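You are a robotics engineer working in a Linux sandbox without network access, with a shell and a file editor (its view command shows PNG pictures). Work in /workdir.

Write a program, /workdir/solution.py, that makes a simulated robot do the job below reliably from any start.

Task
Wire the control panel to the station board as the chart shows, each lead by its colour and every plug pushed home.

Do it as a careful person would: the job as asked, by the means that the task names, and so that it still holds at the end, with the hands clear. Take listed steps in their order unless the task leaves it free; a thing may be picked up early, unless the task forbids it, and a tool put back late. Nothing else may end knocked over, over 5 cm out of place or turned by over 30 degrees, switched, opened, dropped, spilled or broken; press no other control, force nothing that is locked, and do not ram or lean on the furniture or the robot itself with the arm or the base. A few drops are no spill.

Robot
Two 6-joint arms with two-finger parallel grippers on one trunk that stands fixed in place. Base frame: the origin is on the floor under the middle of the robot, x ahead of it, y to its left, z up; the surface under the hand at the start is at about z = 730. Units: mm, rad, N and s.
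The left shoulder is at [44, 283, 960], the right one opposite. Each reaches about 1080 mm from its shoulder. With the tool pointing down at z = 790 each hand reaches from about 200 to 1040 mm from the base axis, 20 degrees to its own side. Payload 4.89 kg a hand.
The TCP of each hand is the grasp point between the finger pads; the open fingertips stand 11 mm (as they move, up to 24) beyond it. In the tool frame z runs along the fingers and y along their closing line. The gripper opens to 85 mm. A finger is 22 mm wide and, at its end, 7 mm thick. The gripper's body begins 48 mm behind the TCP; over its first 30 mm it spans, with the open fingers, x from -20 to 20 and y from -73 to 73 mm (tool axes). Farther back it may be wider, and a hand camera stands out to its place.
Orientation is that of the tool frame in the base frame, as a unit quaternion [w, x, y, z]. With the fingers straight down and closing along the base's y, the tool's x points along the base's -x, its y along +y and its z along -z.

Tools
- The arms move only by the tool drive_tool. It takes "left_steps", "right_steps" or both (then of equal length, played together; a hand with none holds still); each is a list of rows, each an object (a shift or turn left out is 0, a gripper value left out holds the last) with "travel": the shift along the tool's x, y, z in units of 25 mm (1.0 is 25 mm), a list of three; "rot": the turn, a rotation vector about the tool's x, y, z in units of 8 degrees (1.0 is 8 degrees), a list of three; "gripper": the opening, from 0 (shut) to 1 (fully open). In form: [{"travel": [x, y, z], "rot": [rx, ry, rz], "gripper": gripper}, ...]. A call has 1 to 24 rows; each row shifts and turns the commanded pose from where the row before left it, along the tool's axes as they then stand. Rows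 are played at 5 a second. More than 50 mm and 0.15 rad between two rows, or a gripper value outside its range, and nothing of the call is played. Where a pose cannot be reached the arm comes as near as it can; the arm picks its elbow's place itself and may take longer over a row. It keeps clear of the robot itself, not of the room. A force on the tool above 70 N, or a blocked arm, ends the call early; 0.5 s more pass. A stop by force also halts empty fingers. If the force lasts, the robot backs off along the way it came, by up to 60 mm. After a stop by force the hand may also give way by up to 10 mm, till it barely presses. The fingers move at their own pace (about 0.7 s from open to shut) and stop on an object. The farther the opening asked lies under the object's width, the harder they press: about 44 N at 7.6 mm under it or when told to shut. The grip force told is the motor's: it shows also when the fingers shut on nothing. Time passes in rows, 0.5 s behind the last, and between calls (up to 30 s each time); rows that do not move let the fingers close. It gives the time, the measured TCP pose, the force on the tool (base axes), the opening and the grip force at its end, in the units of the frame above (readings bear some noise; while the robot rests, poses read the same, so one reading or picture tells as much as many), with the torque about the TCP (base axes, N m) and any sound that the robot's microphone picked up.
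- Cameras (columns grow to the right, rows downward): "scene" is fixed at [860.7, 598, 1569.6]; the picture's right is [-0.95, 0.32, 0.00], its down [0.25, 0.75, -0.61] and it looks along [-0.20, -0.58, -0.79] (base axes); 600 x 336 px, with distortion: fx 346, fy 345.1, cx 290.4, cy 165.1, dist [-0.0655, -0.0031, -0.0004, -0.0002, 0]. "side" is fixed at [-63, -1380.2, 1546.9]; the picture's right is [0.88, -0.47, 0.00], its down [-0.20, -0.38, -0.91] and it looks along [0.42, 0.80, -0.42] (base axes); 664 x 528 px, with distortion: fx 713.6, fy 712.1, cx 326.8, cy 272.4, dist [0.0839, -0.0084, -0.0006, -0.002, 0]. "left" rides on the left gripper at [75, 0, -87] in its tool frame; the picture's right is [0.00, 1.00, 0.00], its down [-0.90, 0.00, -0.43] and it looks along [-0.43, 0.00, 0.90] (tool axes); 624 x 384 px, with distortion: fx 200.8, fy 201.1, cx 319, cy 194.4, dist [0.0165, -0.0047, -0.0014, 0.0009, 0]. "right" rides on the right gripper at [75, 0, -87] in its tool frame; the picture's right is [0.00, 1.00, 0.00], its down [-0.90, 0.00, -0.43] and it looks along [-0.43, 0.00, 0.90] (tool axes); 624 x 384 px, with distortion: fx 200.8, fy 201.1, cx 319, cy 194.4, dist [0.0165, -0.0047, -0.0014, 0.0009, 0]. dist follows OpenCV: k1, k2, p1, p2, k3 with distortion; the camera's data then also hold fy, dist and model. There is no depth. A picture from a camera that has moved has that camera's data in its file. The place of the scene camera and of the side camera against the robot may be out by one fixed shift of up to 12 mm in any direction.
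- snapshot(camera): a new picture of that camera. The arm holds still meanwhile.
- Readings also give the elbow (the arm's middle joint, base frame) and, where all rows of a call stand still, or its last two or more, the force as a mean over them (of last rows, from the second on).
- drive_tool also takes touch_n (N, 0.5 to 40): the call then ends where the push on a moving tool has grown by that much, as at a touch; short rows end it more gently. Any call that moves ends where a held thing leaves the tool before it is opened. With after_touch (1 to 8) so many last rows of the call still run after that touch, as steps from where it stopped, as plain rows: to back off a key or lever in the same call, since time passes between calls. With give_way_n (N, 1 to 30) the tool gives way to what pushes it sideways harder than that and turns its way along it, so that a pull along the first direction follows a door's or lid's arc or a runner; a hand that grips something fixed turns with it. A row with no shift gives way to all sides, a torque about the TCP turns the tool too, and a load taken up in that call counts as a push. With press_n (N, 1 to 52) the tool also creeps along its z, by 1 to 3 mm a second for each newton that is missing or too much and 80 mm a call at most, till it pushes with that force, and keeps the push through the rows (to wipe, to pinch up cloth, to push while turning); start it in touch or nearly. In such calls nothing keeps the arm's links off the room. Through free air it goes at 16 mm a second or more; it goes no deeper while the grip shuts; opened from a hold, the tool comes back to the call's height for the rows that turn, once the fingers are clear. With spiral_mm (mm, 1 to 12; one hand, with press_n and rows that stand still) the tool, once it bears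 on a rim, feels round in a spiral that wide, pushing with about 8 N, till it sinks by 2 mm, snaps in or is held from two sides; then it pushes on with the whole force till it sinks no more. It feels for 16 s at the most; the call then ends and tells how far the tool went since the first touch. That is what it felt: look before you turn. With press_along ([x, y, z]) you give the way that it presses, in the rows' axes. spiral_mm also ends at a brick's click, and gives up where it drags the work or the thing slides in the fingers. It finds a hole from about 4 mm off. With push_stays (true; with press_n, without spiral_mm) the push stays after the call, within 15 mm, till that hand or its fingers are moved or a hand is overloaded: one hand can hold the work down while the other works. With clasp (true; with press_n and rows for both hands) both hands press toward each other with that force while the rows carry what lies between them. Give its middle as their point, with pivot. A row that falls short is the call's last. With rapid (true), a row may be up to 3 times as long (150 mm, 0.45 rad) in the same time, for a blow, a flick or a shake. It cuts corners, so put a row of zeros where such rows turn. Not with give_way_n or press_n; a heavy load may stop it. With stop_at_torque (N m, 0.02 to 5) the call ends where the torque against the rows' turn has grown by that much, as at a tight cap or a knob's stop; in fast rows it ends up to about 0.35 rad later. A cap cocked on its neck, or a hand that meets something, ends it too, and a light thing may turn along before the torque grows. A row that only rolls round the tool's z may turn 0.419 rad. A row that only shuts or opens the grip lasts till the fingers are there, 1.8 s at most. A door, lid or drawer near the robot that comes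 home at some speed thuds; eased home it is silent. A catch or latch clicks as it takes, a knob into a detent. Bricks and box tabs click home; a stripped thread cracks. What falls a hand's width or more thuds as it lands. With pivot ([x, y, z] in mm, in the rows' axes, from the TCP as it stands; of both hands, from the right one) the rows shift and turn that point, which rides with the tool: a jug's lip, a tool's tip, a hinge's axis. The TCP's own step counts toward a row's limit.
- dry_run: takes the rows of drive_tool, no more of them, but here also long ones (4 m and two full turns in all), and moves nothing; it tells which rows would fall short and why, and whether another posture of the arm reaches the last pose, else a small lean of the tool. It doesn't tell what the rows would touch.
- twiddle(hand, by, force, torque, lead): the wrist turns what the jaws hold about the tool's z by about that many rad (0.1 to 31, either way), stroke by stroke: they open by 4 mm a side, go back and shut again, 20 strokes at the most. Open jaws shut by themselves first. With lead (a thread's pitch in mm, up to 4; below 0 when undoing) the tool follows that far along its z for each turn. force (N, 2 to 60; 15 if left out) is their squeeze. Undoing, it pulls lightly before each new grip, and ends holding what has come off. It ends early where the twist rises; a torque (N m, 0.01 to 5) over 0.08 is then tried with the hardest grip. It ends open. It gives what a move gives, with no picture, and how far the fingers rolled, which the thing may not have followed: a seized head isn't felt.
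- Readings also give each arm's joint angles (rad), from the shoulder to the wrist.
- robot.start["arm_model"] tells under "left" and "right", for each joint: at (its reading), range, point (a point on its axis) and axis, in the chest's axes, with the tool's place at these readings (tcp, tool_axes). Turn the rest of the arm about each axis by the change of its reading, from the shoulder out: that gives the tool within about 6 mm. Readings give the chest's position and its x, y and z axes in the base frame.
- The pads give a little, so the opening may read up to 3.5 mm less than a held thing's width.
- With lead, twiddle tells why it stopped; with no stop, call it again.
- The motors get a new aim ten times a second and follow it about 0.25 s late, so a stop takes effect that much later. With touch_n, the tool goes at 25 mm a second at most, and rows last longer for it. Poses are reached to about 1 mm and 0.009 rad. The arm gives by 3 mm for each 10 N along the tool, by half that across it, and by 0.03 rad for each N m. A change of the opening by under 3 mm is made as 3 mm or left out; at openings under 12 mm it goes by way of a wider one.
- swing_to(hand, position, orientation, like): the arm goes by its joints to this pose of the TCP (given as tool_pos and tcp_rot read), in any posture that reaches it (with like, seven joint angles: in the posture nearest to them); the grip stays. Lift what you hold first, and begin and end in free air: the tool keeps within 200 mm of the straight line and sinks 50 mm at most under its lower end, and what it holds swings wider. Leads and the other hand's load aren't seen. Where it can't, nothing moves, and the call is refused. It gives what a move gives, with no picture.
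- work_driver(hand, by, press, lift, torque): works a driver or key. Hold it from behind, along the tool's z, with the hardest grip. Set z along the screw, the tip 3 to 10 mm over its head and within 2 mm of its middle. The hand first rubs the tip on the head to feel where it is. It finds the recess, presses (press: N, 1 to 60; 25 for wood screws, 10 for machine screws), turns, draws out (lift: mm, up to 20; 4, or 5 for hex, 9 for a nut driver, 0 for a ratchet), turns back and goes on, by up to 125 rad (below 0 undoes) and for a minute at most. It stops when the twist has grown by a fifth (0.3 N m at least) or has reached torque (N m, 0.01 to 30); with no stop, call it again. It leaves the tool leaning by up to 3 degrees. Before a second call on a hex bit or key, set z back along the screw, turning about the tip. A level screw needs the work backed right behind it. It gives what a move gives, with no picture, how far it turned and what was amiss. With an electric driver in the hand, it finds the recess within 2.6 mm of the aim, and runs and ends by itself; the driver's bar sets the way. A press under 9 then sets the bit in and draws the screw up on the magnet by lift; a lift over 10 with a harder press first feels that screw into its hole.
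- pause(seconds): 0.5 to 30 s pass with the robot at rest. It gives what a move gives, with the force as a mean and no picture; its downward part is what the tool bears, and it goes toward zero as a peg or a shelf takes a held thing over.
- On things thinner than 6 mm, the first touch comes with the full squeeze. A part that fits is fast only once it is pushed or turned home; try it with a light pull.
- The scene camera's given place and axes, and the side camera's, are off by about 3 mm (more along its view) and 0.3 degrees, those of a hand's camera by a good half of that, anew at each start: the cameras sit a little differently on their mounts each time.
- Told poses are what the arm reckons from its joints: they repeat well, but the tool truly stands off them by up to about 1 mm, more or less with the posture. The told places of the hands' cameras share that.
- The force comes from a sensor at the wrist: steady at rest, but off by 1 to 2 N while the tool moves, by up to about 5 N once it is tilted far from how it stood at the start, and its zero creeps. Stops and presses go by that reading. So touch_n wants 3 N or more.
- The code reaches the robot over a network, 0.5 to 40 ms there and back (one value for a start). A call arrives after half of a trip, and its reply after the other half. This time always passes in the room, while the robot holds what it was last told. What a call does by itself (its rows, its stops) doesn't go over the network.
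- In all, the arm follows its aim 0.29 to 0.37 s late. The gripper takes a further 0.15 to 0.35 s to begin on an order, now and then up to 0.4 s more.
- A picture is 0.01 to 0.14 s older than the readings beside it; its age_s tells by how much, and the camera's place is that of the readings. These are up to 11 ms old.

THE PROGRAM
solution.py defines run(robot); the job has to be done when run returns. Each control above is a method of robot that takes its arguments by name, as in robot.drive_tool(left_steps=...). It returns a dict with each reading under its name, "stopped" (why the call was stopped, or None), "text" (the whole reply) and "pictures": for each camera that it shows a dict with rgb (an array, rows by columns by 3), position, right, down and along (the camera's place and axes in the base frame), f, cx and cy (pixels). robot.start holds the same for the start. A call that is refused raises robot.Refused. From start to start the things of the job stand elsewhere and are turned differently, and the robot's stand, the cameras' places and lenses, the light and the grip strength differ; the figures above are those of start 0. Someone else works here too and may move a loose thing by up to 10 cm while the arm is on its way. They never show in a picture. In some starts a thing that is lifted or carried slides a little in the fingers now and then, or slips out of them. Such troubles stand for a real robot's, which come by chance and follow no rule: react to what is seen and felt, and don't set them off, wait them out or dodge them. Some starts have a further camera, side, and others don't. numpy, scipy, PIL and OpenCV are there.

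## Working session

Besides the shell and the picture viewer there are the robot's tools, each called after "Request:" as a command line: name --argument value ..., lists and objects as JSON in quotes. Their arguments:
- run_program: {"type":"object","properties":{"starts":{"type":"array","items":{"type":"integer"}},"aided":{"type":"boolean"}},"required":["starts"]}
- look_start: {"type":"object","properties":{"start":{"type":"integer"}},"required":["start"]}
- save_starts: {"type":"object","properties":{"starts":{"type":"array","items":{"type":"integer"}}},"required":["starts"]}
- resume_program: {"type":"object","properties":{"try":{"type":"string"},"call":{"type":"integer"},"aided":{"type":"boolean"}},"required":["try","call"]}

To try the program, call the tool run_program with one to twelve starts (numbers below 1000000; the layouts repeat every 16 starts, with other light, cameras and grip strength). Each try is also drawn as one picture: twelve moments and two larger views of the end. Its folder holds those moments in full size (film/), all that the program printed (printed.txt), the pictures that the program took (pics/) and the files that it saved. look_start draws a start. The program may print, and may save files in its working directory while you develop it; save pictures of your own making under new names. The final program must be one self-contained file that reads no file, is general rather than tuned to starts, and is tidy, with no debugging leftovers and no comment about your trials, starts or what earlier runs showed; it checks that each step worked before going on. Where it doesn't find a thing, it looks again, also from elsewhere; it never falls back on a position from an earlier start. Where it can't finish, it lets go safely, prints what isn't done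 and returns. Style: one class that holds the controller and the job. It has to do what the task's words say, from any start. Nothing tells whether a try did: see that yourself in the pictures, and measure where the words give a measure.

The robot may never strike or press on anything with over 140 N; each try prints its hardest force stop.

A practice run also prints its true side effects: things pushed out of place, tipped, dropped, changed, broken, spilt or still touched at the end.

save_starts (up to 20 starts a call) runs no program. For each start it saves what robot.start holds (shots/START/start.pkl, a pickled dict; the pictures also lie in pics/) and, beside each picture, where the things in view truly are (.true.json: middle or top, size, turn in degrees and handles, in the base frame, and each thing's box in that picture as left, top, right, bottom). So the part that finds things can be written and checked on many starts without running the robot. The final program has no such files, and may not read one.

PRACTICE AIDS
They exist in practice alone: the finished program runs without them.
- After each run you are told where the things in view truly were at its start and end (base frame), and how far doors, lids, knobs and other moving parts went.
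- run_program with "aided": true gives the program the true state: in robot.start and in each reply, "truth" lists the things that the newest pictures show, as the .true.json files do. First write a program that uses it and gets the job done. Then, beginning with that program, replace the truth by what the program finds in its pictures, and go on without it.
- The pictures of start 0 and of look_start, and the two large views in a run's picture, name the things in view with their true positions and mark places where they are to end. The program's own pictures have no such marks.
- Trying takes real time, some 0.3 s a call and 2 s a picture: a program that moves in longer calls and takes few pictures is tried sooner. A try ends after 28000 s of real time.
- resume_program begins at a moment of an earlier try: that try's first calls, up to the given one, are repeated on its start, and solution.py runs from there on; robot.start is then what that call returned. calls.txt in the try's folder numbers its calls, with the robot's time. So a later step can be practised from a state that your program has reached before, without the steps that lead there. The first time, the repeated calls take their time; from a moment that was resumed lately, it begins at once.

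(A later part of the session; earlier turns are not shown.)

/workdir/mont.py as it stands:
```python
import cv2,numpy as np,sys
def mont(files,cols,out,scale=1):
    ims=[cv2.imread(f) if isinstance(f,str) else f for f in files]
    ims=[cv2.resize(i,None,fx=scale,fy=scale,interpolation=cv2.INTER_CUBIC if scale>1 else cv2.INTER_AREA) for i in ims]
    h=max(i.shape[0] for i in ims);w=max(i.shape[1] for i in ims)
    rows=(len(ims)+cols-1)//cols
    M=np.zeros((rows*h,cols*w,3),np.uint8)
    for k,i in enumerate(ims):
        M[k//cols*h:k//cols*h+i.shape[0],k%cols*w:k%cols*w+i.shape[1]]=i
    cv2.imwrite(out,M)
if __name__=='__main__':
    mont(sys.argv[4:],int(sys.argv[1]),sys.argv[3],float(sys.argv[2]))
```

View /workdir/v/a.png

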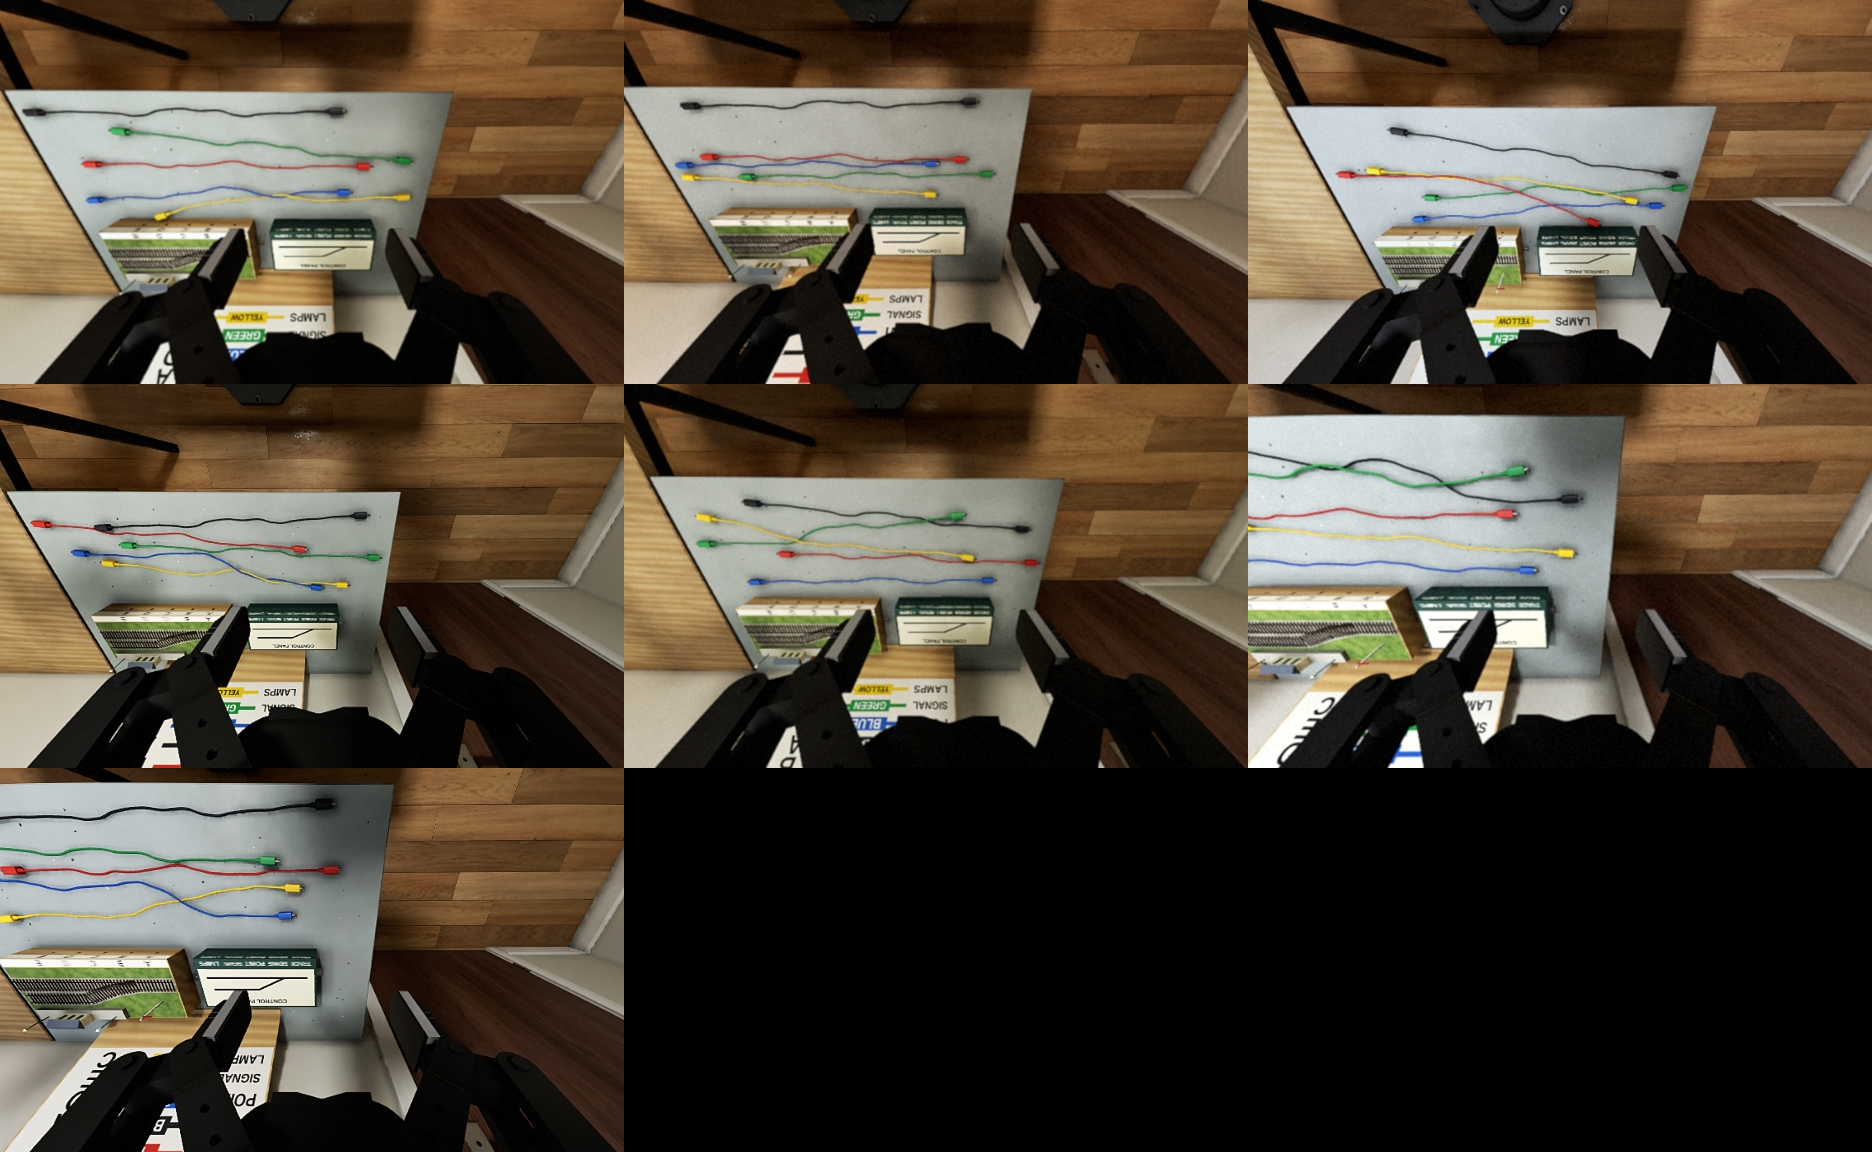

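View /workdir/v/b.png

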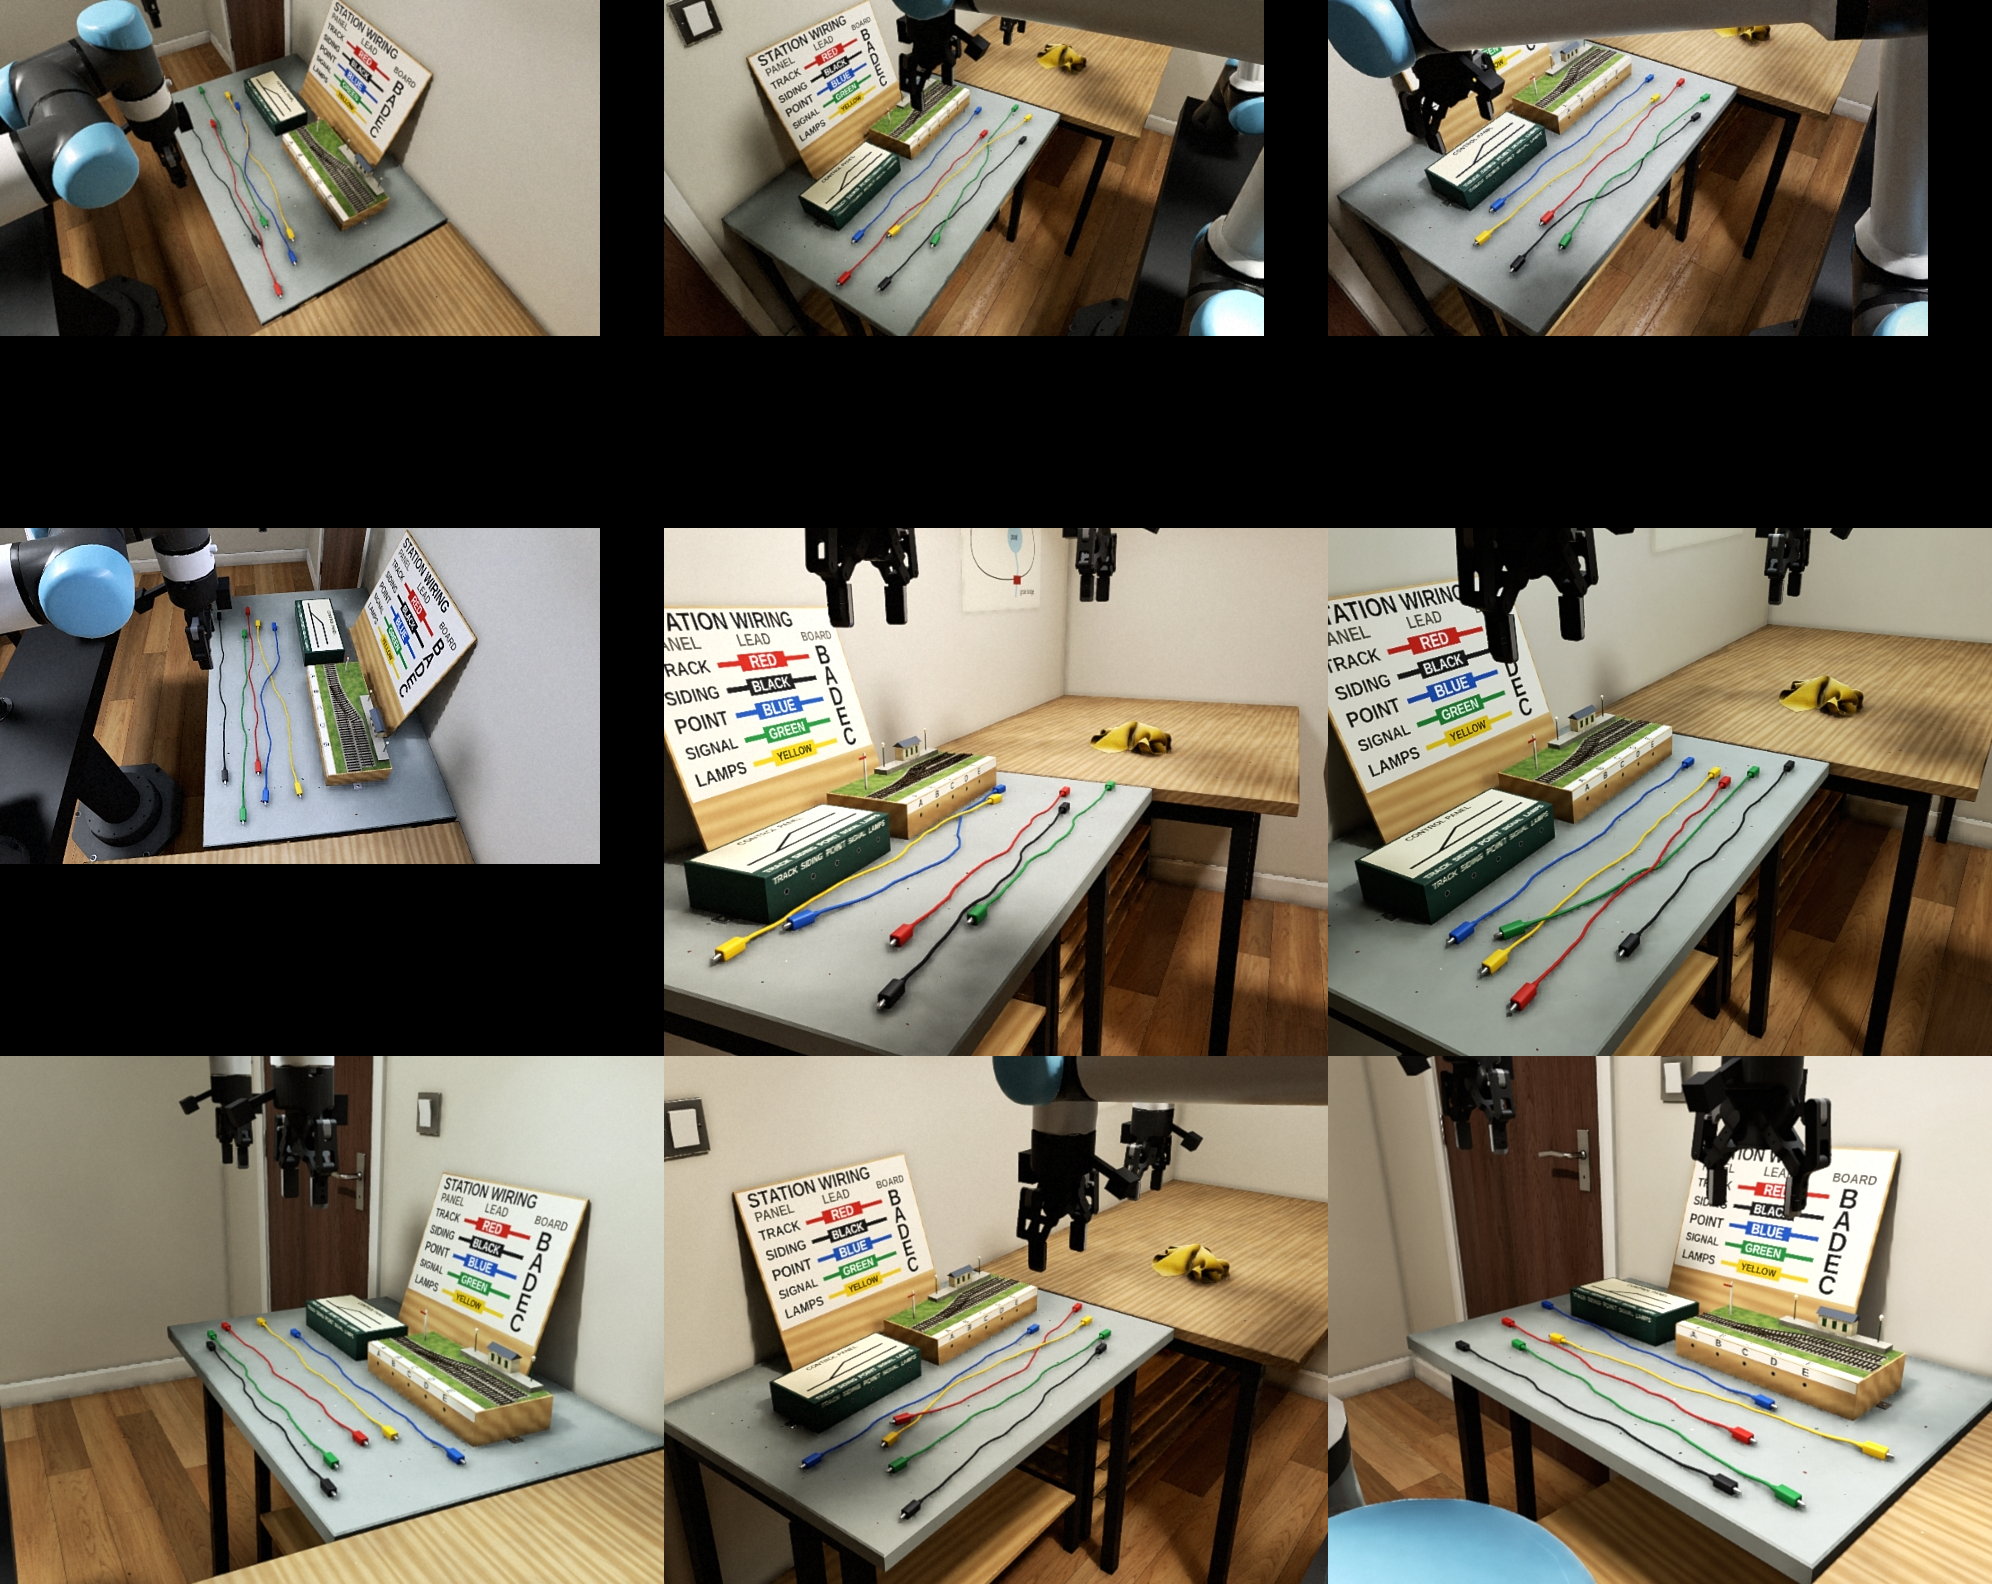

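```bash
cd /workdir; cat > base.py <<'E'
import numpy as np, cv2, pickle
from scipy.spatial.transform import Rotation as Rot

def R_of(q): return Rot.from_quat([q[1],q[2],q[3],q[0]]).as_matrix()
def tool_R(yaw=0.0, lean=0.0):
    # yaw: heading (deg) in which the camera looks; lean: deg that the fingers point forward of straight down
    R0=np.array([[-1,0,0],[0,1,0],[0,0,-1.]])
    return Rot.from_euler('z',yaw,degrees=True).as_matrix()@Rot.from_euler('y',-lean,degrees=True).as_matrix()@R0
class Cam:
    def __init__(s,d):
        s.d=d; s.rgb=d.get('rgb'); s.p=np.array(d['position'],float)
        M=np.array([d['right'],d['down'],d['along']],float)
        u,_,vt=np.linalg.svd(M); s.R=u@vt
        s.K=np.array([[d['f'],0,d['cx']],[0,d.get('fy',d['f']),d['cy']],[0,0,1.]])
        s.dist=np.array(d.get('dist',[0]*5),float)
    def proj(s,P):
        P=np.asarray(P,float); c=(P-s.p)@s.R.T
        x=c[...,0]/c[...,2]; y=c[...,1]/c[...,2]; r2=x*x+y*y
        k1,k2,p1,p2,k3=s.dist
        f=1+r2*(k1+r2*(k2+r2*k3))
        xd=x*f+2*p1*x*y+p2*(r2+2*x*x); yd=y*f+p1*(r2+2*y*y)+2*p2*x*y
        return np.stack([s.K[0,0]*xd+s.K[0,2],s.K[1,1]*yd+s.K[1,2]],-1)
    def ray(s,uv):
        uv=np.asarray(uv,float); n=cv2.undistortPoints(uv.reshape(-1,1,2),s.K,s.dist).reshape(-1,2)
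        return (np.c_[n,np.ones(len(n))]@s.R).reshape(uv.shape[:-1]+(3,))
    def hit(s,uv,p0,n):
        r=s.ray(uv); t=((np.asarray(p0)-s.p)@np.asarray(n))/(r@np.asarray(n,float))
        return s.p+r*np.asarray(t)[...,None]
    def onz(s,uv,z): return s.hit(uv,[0,0,z],[0,0,1.])
    def warp(s,o,ex,ey,w,h):
        g=np.asarray(o,float)+np.arange(w)[None,:,None]*np.asarray(ex,float)+np.arange(h)[:,None,None]*np.asarray(ey,float)
        uv=s.proj(g).astype(np.float32)
        return cv2.remap(s.rgb,uv[...,0],uv[...,1],cv2.INTER_CUBIC)
class H:
    def __init__(s,robot):
        s.robot=robot; s.last=robot.start; s.n=0; s.log=[]
    def pose(s,h): return np.array(s.last[h+'_tool_pos'],float),R_of(s.last[h+'_tcp_rot'])
    def rows(s,h,p1,R1,step=40,turn=0.14,grip=None):
        p,R=s.pose(h); p1=np.array(p1,float)
        rv=Rot.from_matrix(R.T@R1).as_rotvec()
        n=int(max(1,np.ceil(np.linalg.norm(p1-p)/step),np.ceil(np.linalg.norm(rv)/turn)))
        out=[];d=(p1-p)/n
        for i in range(n):
            row={'travel':list(map(float,R.T@d/25)),'rot':list(map(float,rv/n/np.radians(8)))}
            if grip is not None: row['gripper']=grip
            out.append(row); R=R@Rot.from_rotvec(rv/n).as_matrix()
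        return out
    def drive(s,h,rows,**k):
        for i in range(0,len(rows),24):
            s.last=s.robot.drive_tool(**{h+'_steps':rows[i:i+24]},**k)
            if s.last['stopped']: break
        return s.last
    def move(s,h,p,R,step=40,grip=None,**k):
        r=s.drive(h,s.rows(h,p,R,step=step,grip=grip),**k)
        q,Q=s.pose(h)
        print('move',h,np.round(p,1),'err',np.round(q-p,1),np.round(np.degrees(Rot.from_matrix(Q@R.T).as_rotvec()),2),'F',r[h+'_force'],'w',r[h+'_width'],r[h+'_grip_force'],r['stopped'],list(r.get('pictures',{})),r['time_s'],r[h+'_joint angles'])
        return r
    def snap(s,c,name):
        r=s.robot.snapshot(camera=c)
        d=dict(r['pictures'][c]); d['read']={k:v for k,v in s.last.items() if k!='pictures'}
        pickle.dump(d,open(name+'.pkl','wb'))
        return Cam(d)
E
python3 - <<'E'
from base import *
st=pickle.load(open('shots/0/start.pkl','rb'))
c=Cam(st['pictures']['left'])
print(c.onz([[250,211],[367,211],[45,211],[229,211]],730))
im=c.warp([1050,600,730],[0,-1,0],[-1,0,0],1100,650)
c=Cam(st['pictures']['right'])
im2=c.warp([1050,600,730],[0,-1,0],[-1,0,0],1100,650)
cv2.imwrite('v/a.png',np.vstack([im,im2])[...,::-1])
E
```

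```text
[[ 758.47816193   67.33002741  730.        ]
 [ 758.07884901  326.28484961  730.        ]
 [ 759.85685214 -382.90428257  730.        ]
 [ 758.55604827   20.9443676   730.        ]]
```

View /workdir/v/a.png

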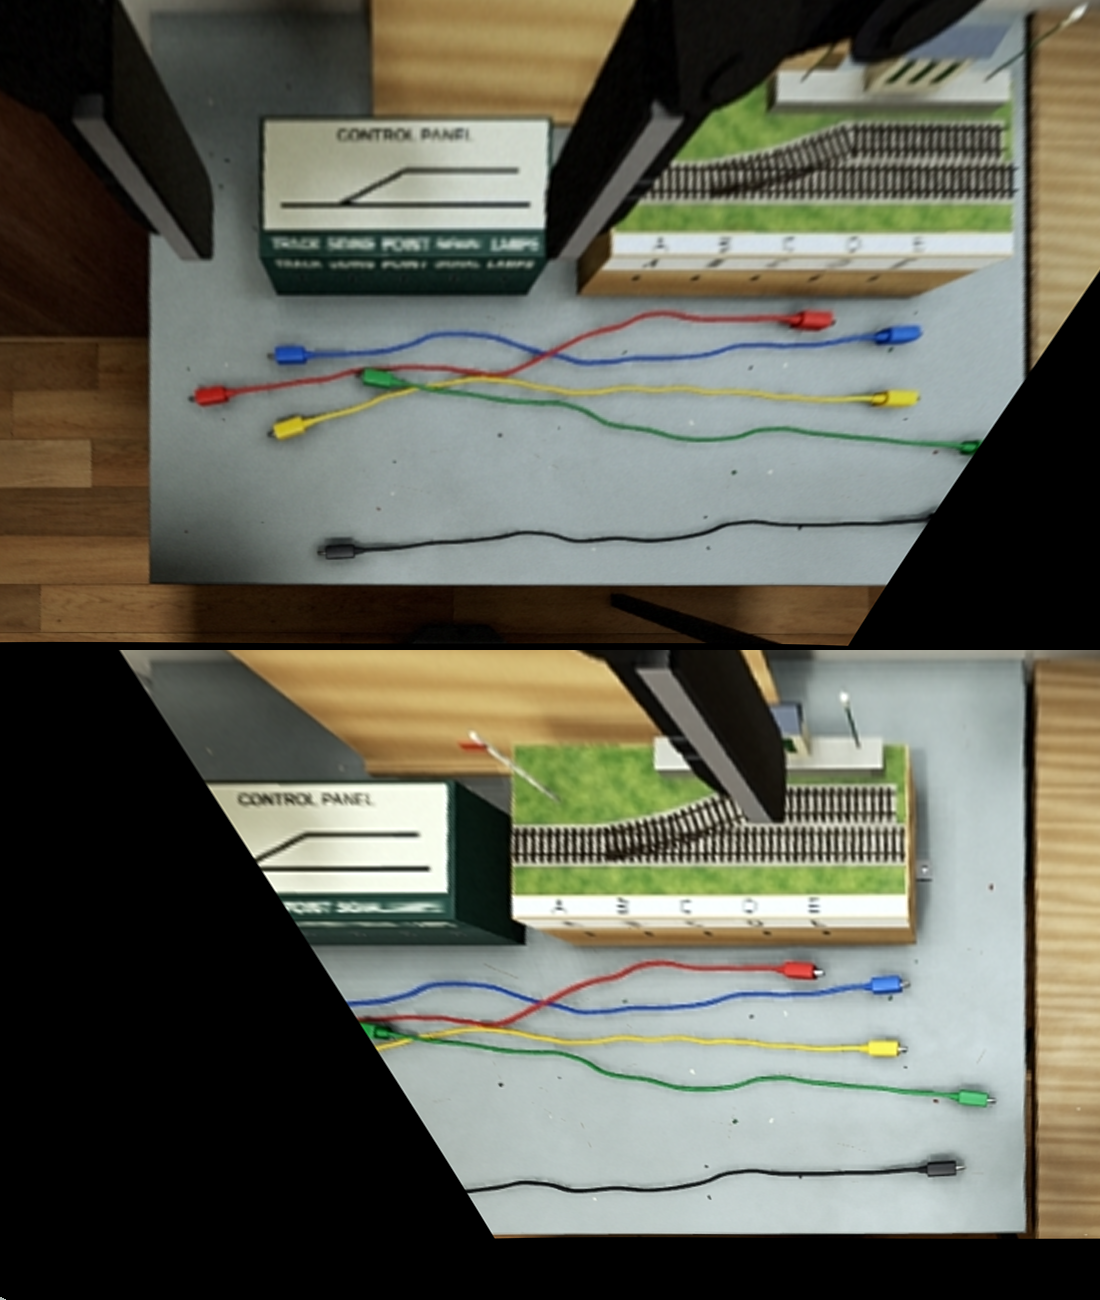

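```bash
cd /workdir; cat > t1.py <<'E'
def run(robot):
    h=H(robot)
    r=h.move('left',[600,200,950],tool_R(0,0))
    print(r['text'])
    h.snap('left','l_over')
    h.move('left',[650,200,900],tool_R(0,50))
    h.snap('left','l_chart')
    h.move('left',[700,200,800],tool_R(0,25))
    h.snap('left','l_panel')
    h.move('left',[725,250,775],tool_R(0,25),grip=0.4)
    h.snap('left','l_panel2')
    h.move('left',[690,300,820],tool_R(0,0),grip=0.5)
    h.move('left',[693,305,790],tool_R(90,0),grip=0.5)
    h.snap('left','l_plug')
    h.move('left',[693,305,760],tool_R(90,0),grip=0.5)
    h.snap('left','l_plug2')
    h.move('left',[693,305,780],tool_R(90,25),grip=0.5)
    h.snap('left','l_plug3')
    h.move('left',[600,400,950],tool_R(0,0),grip=1)
    h.move('right',[650,-120,900],tool_R(0,25))
    h.snap('right','r_board0')
    h.move('right',[700,-120,800],tool_R(0,25))
    h.snap('right','r_board')
    h.move('right',[725,-120,775],tool_R(0,25),grip=0.4)
    h.snap('right','r_board2')
    h.snap('side','side')
    h.move('right',[650,-120,900],tool_R(0,0))
E
cat base.py t1.py > solution.py
```

```text
(no output)
```

Request:
run_program --starts '[0]'

```text
start 0: the program ran to its end; ended at 24 s after 24 calls; force stops 0; side effects: none; picture: runs/002_start0/film.png
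truly, at the start (base frame, mm): red lead middle [698.0, 93.0, 733.0]; red plug middle [653.0, 388.0, 737.0], turned -57.0 degrees; red plug middle [728.0, -202.0, 737.0], turned -23.0 degrees; black lead middle [518.0, -40.0, 733.0]; black plug middle [500.0, 261.0, 737.0], turned -33.0 degrees; black plug middle [533.0, -341.0, 737.0], turned -124.0 degrees; blue lead middle [702.0, 12.0, 733.0]; blue plug middle [693.0, 310.0, 737.0], turned -78.0 degrees; blue plug middle [714.0, -287.0, 737.0], turned -67.0 degrees; green lead middle [629.0, -73.0, 733.0]; green plug middle [670.0, 224.0, 737.0], turned -50.0 degrees; green plug middle [602.0, -372.0, 737.0], turned -86.0 degrees; yellow lead middle [658.0, 16.0, 733.0]; yellow plug middle [621.0, 311.0, 737.0], turned 36.0 degrees; yellow plug middle [651.0, -284.0, 737.0], turned -179.0 degrees
truly, at the end (base frame, mm): red lead middle [698.0, 93.0, 733.0]; red plug middle [653.0, 388.0, 737.0], turned -57.0 degrees; red plug middle [728.0, -202.0, 737.0], turned -23.0 degrees; black lead middle [518.0, -40.0, 733.0]; black plug middle [500.0, 261.0, 737.0], turned -33.0 degrees; black plug middle [533.0, -341.0, 737.0], turned -124.0 degrees; blue lead middle [702.0, 12.0, 733.0]; blue plug middle [693.0, 310.0, 737.0], turned -78.0 degrees; blue plug middle [714.0, -287.0, 737.0], turned -67.0 degrees; green lead middle [629.0, -73.0, 733.0]; green plug middle [670.0, 224.0, 737.0], turned -50.0 degrees; green plug middle [602.0, -372.0, 737.0], turned -86.0 degrees; yellow lead middle [658.0, 16.0, 733.0]; yellow plug middle [621.0, 311.0, 737.0], turned 36.0 degrees; yellow plug middle [651.0, -284.0, 737.0], turned -179.0 degrees
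0.09, 0.03, 0.02]
left_width: 85.1
left_grip_force: 0.1
left_joint angles: [0.155, 0.281, 0.0, 1.758, 2.039, 1.571, 0.155]
left_elbow: [175.1, 395.2, 1367.9]
right_tool_pos: [672.0, -360.4, 1054.7]
right_tcp_rot: [0.001, -0.001, 1.0, -0.002]
right_force: [-0.1, -0.1, -0.1]
right_wrist_torque: [0.02, 0.0, 0.0]
right_width: 85.1
right_grip_force: 0.0
right_joint angles: [-0.122, 0.274, 0.0, 1.484, 1.759, 1.574, -0.124]
right_elbow: [175.1, -427.1, 1369.1]
left joints allow a turn about the tool's z of: [3.142, -2.793]
chest position: [0.0, 0.0, 959.9]
chest axes: [[1.0, 0.0, 0.0001], [0.0, 1.0, 0.0], [-0.0001, 0.0, 1.0]]
move left [650 200 900] err [ 0.1 -0.1 -0.1] [0.1  0.2  0.05] F [1.7, -0.7, -1.2] w 85.1 0.1 None [] 3.5 [0.204, 0.501, 0.0, 2.187, 3.547, 1.728, 0.133]
move left [700 200 800] err [-0.7  0.2  0.2] [ 0.2  -0.07  0.16] F [0.6, 0.4, -0.2] w 85.1 0.0 None [] 5.0 [0.157, 0.639, 0.0, 1.906, 2.976, 1.642, 0.145]
move left [725 250 775] err [ 0.6 -0.7 -1. ] [-0.04  0.04 -0.36] F [0.6, 0.3, -0.8] w 34.0 0.0 None [] 6.7 [0.065, 0.703, 0.0, 1.88, 3.018, 1.595, 0.052]
move left [690 300 820] err [-0.7  0.5  0.3] [-0.34 -0.23  0.  ] F [0.8, 0.1, -0.2] w 43.1 0.0 None [] 8.3 [-0.026, 0.569, 0.0, 1.714, 2.286, 1.564, -0.026]
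move left [693 305 790] err [0.4 0.4 0.1] [0.   0.16 0.16] F [0.5, 0.6, 0.4] w 43.1 0.0 None [] 11.3 [-0.03, 0.623, 0.0, 1.716, 2.339, 1.571, 1.543]
move left [693 305 760] err [ 0.3 -0.8  0.8] [0.08 0.08 0.  ] F [0.1, 0.5, -0.4] w 43.1 0.1 None [] 12.2 [-0.028, 0.674, 0.0, 1.726, 2.398, 1.573, 1.543]
move left [693 305 780] err [-0.3  0.3  0.4] [-0.01 -0.02  0.08] F [1.0, 0.3, -1.3] w 43.1 0.0 None [] 13.7 [0.127, 0.71, 0.0, 1.642, 2.295, 2.002, 1.712]
move left [600 400 950] err [-0.5 -0.6 -0.2] [ 0.11 -0.11 -0.34] F [-0.1, 0.8, -0.2] w 85.1 0.1 None [] 16.8 [-0.211, 0.183, 0.0, 1.881, 2.068, 1.573, -0.216]
move right [ 650 -120  900] err [-0.2  0.5  0.5] [-0.06  0.04 -0.25] F [-0.1, -0.6, 0.0] w 85.1 0.0 None [] 19.1 [0.318, 0.433, 0.0, 1.885, 2.731, 1.707, 0.293]
move right [ 700 -120  800] err [-0.3  0.  -0.3] [-0.07  0.04  0.34] F [-0.8, -0.8, -0.3] w 85.1 0.1 None [] 20.4 [0.29, 0.688, 0.0, 1.796, 2.902, 1.689, 0.258]
move right [ 725 -120  775] err [ 0.  -0.2  0.3] [ 0.19 -0.18 -0.31] F [-0.6, -0.7, -0.1] w 34.0 0.1 None [] 22.0 [0.278, 0.768, 0.0, 1.726, 2.92, 1.688, 0.258]
move right [ 650 -120  900] err [0.7 0.1 0.6] [0.11 0.   0.23] F [0.1, 0.1, -1.1] w 34.0 0.1 None [] 23.5 [0.265, 0.504, 0.0, 1.571, 2.075, 1.569, 0.262]
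```

```bash
cd /workdir; ls -R runs/002_start0 | head -60; cat runs/002_start0/calls.txt; head -30 runs/002_start0/printed.txt; cd runs/002_start0; python3 ../../mont.py 2 1.5 ../../v/a.png $(ls pics/*.png | head -6);  python3 ../../mont.py 2 1.5 ../../v/b.png $(ls pics/*.png | tail -n +7)
```

```text
runs/002_start0:
calls.txt
film
film.png
l_chart.pkl
l_over.pkl
l_panel.pkl
l_panel2.pkl
l_plug.pkl
l_plug2.pkl
l_plug3.pkl
pics
printed.txt
r_board.pkl
r_board0.pkl
r_board2.pkl
side.pkl
solution.py

runs/002_start0/film:
00_0s.png
01_0s.png
02_7s.png
03_7s.png
04_7s.png
05_12s.png
06_12s.png
07_19s.png
08_19s.png
09_19s.png
10_24s.png
11_24s.png

runs/002_start0/pics:
000_left.json
000_left.png
000_right.json
000_right.png
000_scene.json
000_scene.png
000_side.json
000_side.png
002_left.json
002_left.png
004_left.json
004_left.png
006_left.json
006_left.png
009_left.json
009_left.png
012_left.json
012_left.png
015_left.json
015_left.png
017_left.json
017_left.png
021_right.json
021_right.png
023_right.json
023_right.png
1 1.3 s drive_tool
2 1.3 s snapshot
3 3.5 s drive_tool
4 3.5 s snapshot
5 5.0 s drive_tool
6 5.0 s snapshot
7 6.7 s drive_tool
8 6.7 s snapshot
9 8.3 s drive_tool
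10 11.3 s drive_tool
11 11.4 s snapshot
12 12.2 s drive_tool
13 12.2 s snapshot
14 13.7 s drive_tool
15 13.8 s snapshot
16 16.8 s drive_tool
17 19.1 s drive_tool
18 19.1 s snapshot
19 20.4 s drive_tool
20 20.4 s snapshot
21 22.0 s drive_tool
22 22.0 s snapshot
23 22.1 s snapshot
24 23.5 s drive_tool
move left [600 200 950] err [ 0.1 -0.2  0. ] [0. 0. 0.] F [0.1, 0.7, 0.6] w 85.1 0.1 None [] 1.3 [0.155, 0.281, 0.0, 1.758, 2.039, 1.571, 0.155]
time_s: 1.3
left_tool_pos: [600.1, 199.8, 950.0]
left_tcp_rot: [0.0, 0.0, 1.0, 0.0]
left_force: [0.1, 0.7, 0.6]
left_wrist_torque: [-0.09, 0.03, 0.02]
left_width: 85.1
left_grip_force: 0.1
left_joint angles: [0.155, 0.281, 0.0, 1.758, 2.039, 1.571, 0.155]
left_elbow: [175.1, 395.2, 1367.9]
right_tool_pos: [672.0, -360.4, 1054.7]
right_tcp_rot: [0.001, -0.001, 1.0, -0.002]
right_force: [-0.1, -0.1, -0.1]
right_wrist_torque: [0.02, 0.0, 0.0]
right_width: 85.1
right_grip_force: 0.0
right_joint angles: [-0.122, 0.274, 0.0, 1.484, 1.759, 1.574, -0.124]
right_elbow: [175.1, -427.1, 1369.1]
left joints allow a turn about the tool's z of: [3.142, -2.793]
chest position: [0.0, 0.0, 959.9]
chest axes: [[1.0, 0.0, 0.0001], [0.0, 1.0, 0.0], [-0.0001, 0.0, 1.0]]
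move left [650 200 900] err [ 0.1 -0.1 -0.1] [0.1  0.2  0.05] F [1.7, -0.7, -1.2] w 85.1 0.1 None [] 3.5 [0.204, 0.501, 0.0, 2.187, 3.547, 1.728, 0.133]
move left [700 200 800] err [-0.7  0.2  0.2] [ 0.2  -0.07  0.16] F [0.6, 0.4, -0.2] w 85.1 0.0 None [] 5.0 [0.157, 0.639, 0.0, 1.906, 2.976, 1.642, 0.145]
move left [725 250 775] err [ 0.6 -0.7 -1. ] [-0.04  0.04 -0.36] F [0.6, 0.3, -0.8] w 34.0 0.0 None [] 6.7 [0.065, 0.703, 0.0, 1.88, 3.018, 1.595, 0.052]
move left [690 300 820] err [-0.7  0.5  0.3] [-0.34 -0.23  0.  ] F [0.8, 0.1, -0.2] w 43.1 0.0 None [] 8.3 [-0.026, 0.569, 0.0, 1.714, 2.286, 1.564, -0.026]
move left [693 305 790] err [0.4 0.4 0.1] [0.   0.16 0.16] F [0.5, 0.6, 0.4] w 43.1 0.0 None [] 11.3 [-0.03, 0.623, 0.0, 1.716, 2.339, 1.571, 1.543]
move left [693 305 760] err [ 0.3 -0.8  0.8] [0.08 0.08 0.  ] F [0.1, 0.5, -0.4] w 43.1 0.1 None [] 12.2 [-0.028, 0.674, 0.0, 1.726, 2.398, 1.573, 1.543]
move left [693 305 780] err [-0.3  0.3  0.4] [-0.01 -0.02  0.08] F [1.0, 0.3, -1.3] w 43.1 0.0 None [] 13.7 [0.127, 0.71, 0.0, 1.642, 2.295, 2.002, 1.712]
move left [600 400 950] err [-0.5 -0.6 -0.2] [ 0.11 -0.11 -0.34] F [-0.1, 0.8, -0.2] w 85.1 0.1 None [] 16.8 [-0.211, 0.183, 0.0, 1.881, 2.068, 1.573, -0.216]
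move right [ 650 -120  900] err [-0.2  0.5  0.5] [-0.06  0.04 -0.25] F [-0.1, -0.6, 0.0] w 85.1 0.0 None [] 19.1 [0.318, 0.433, 0.0, 1.885, 2.731, 1.707, 0.293]
```

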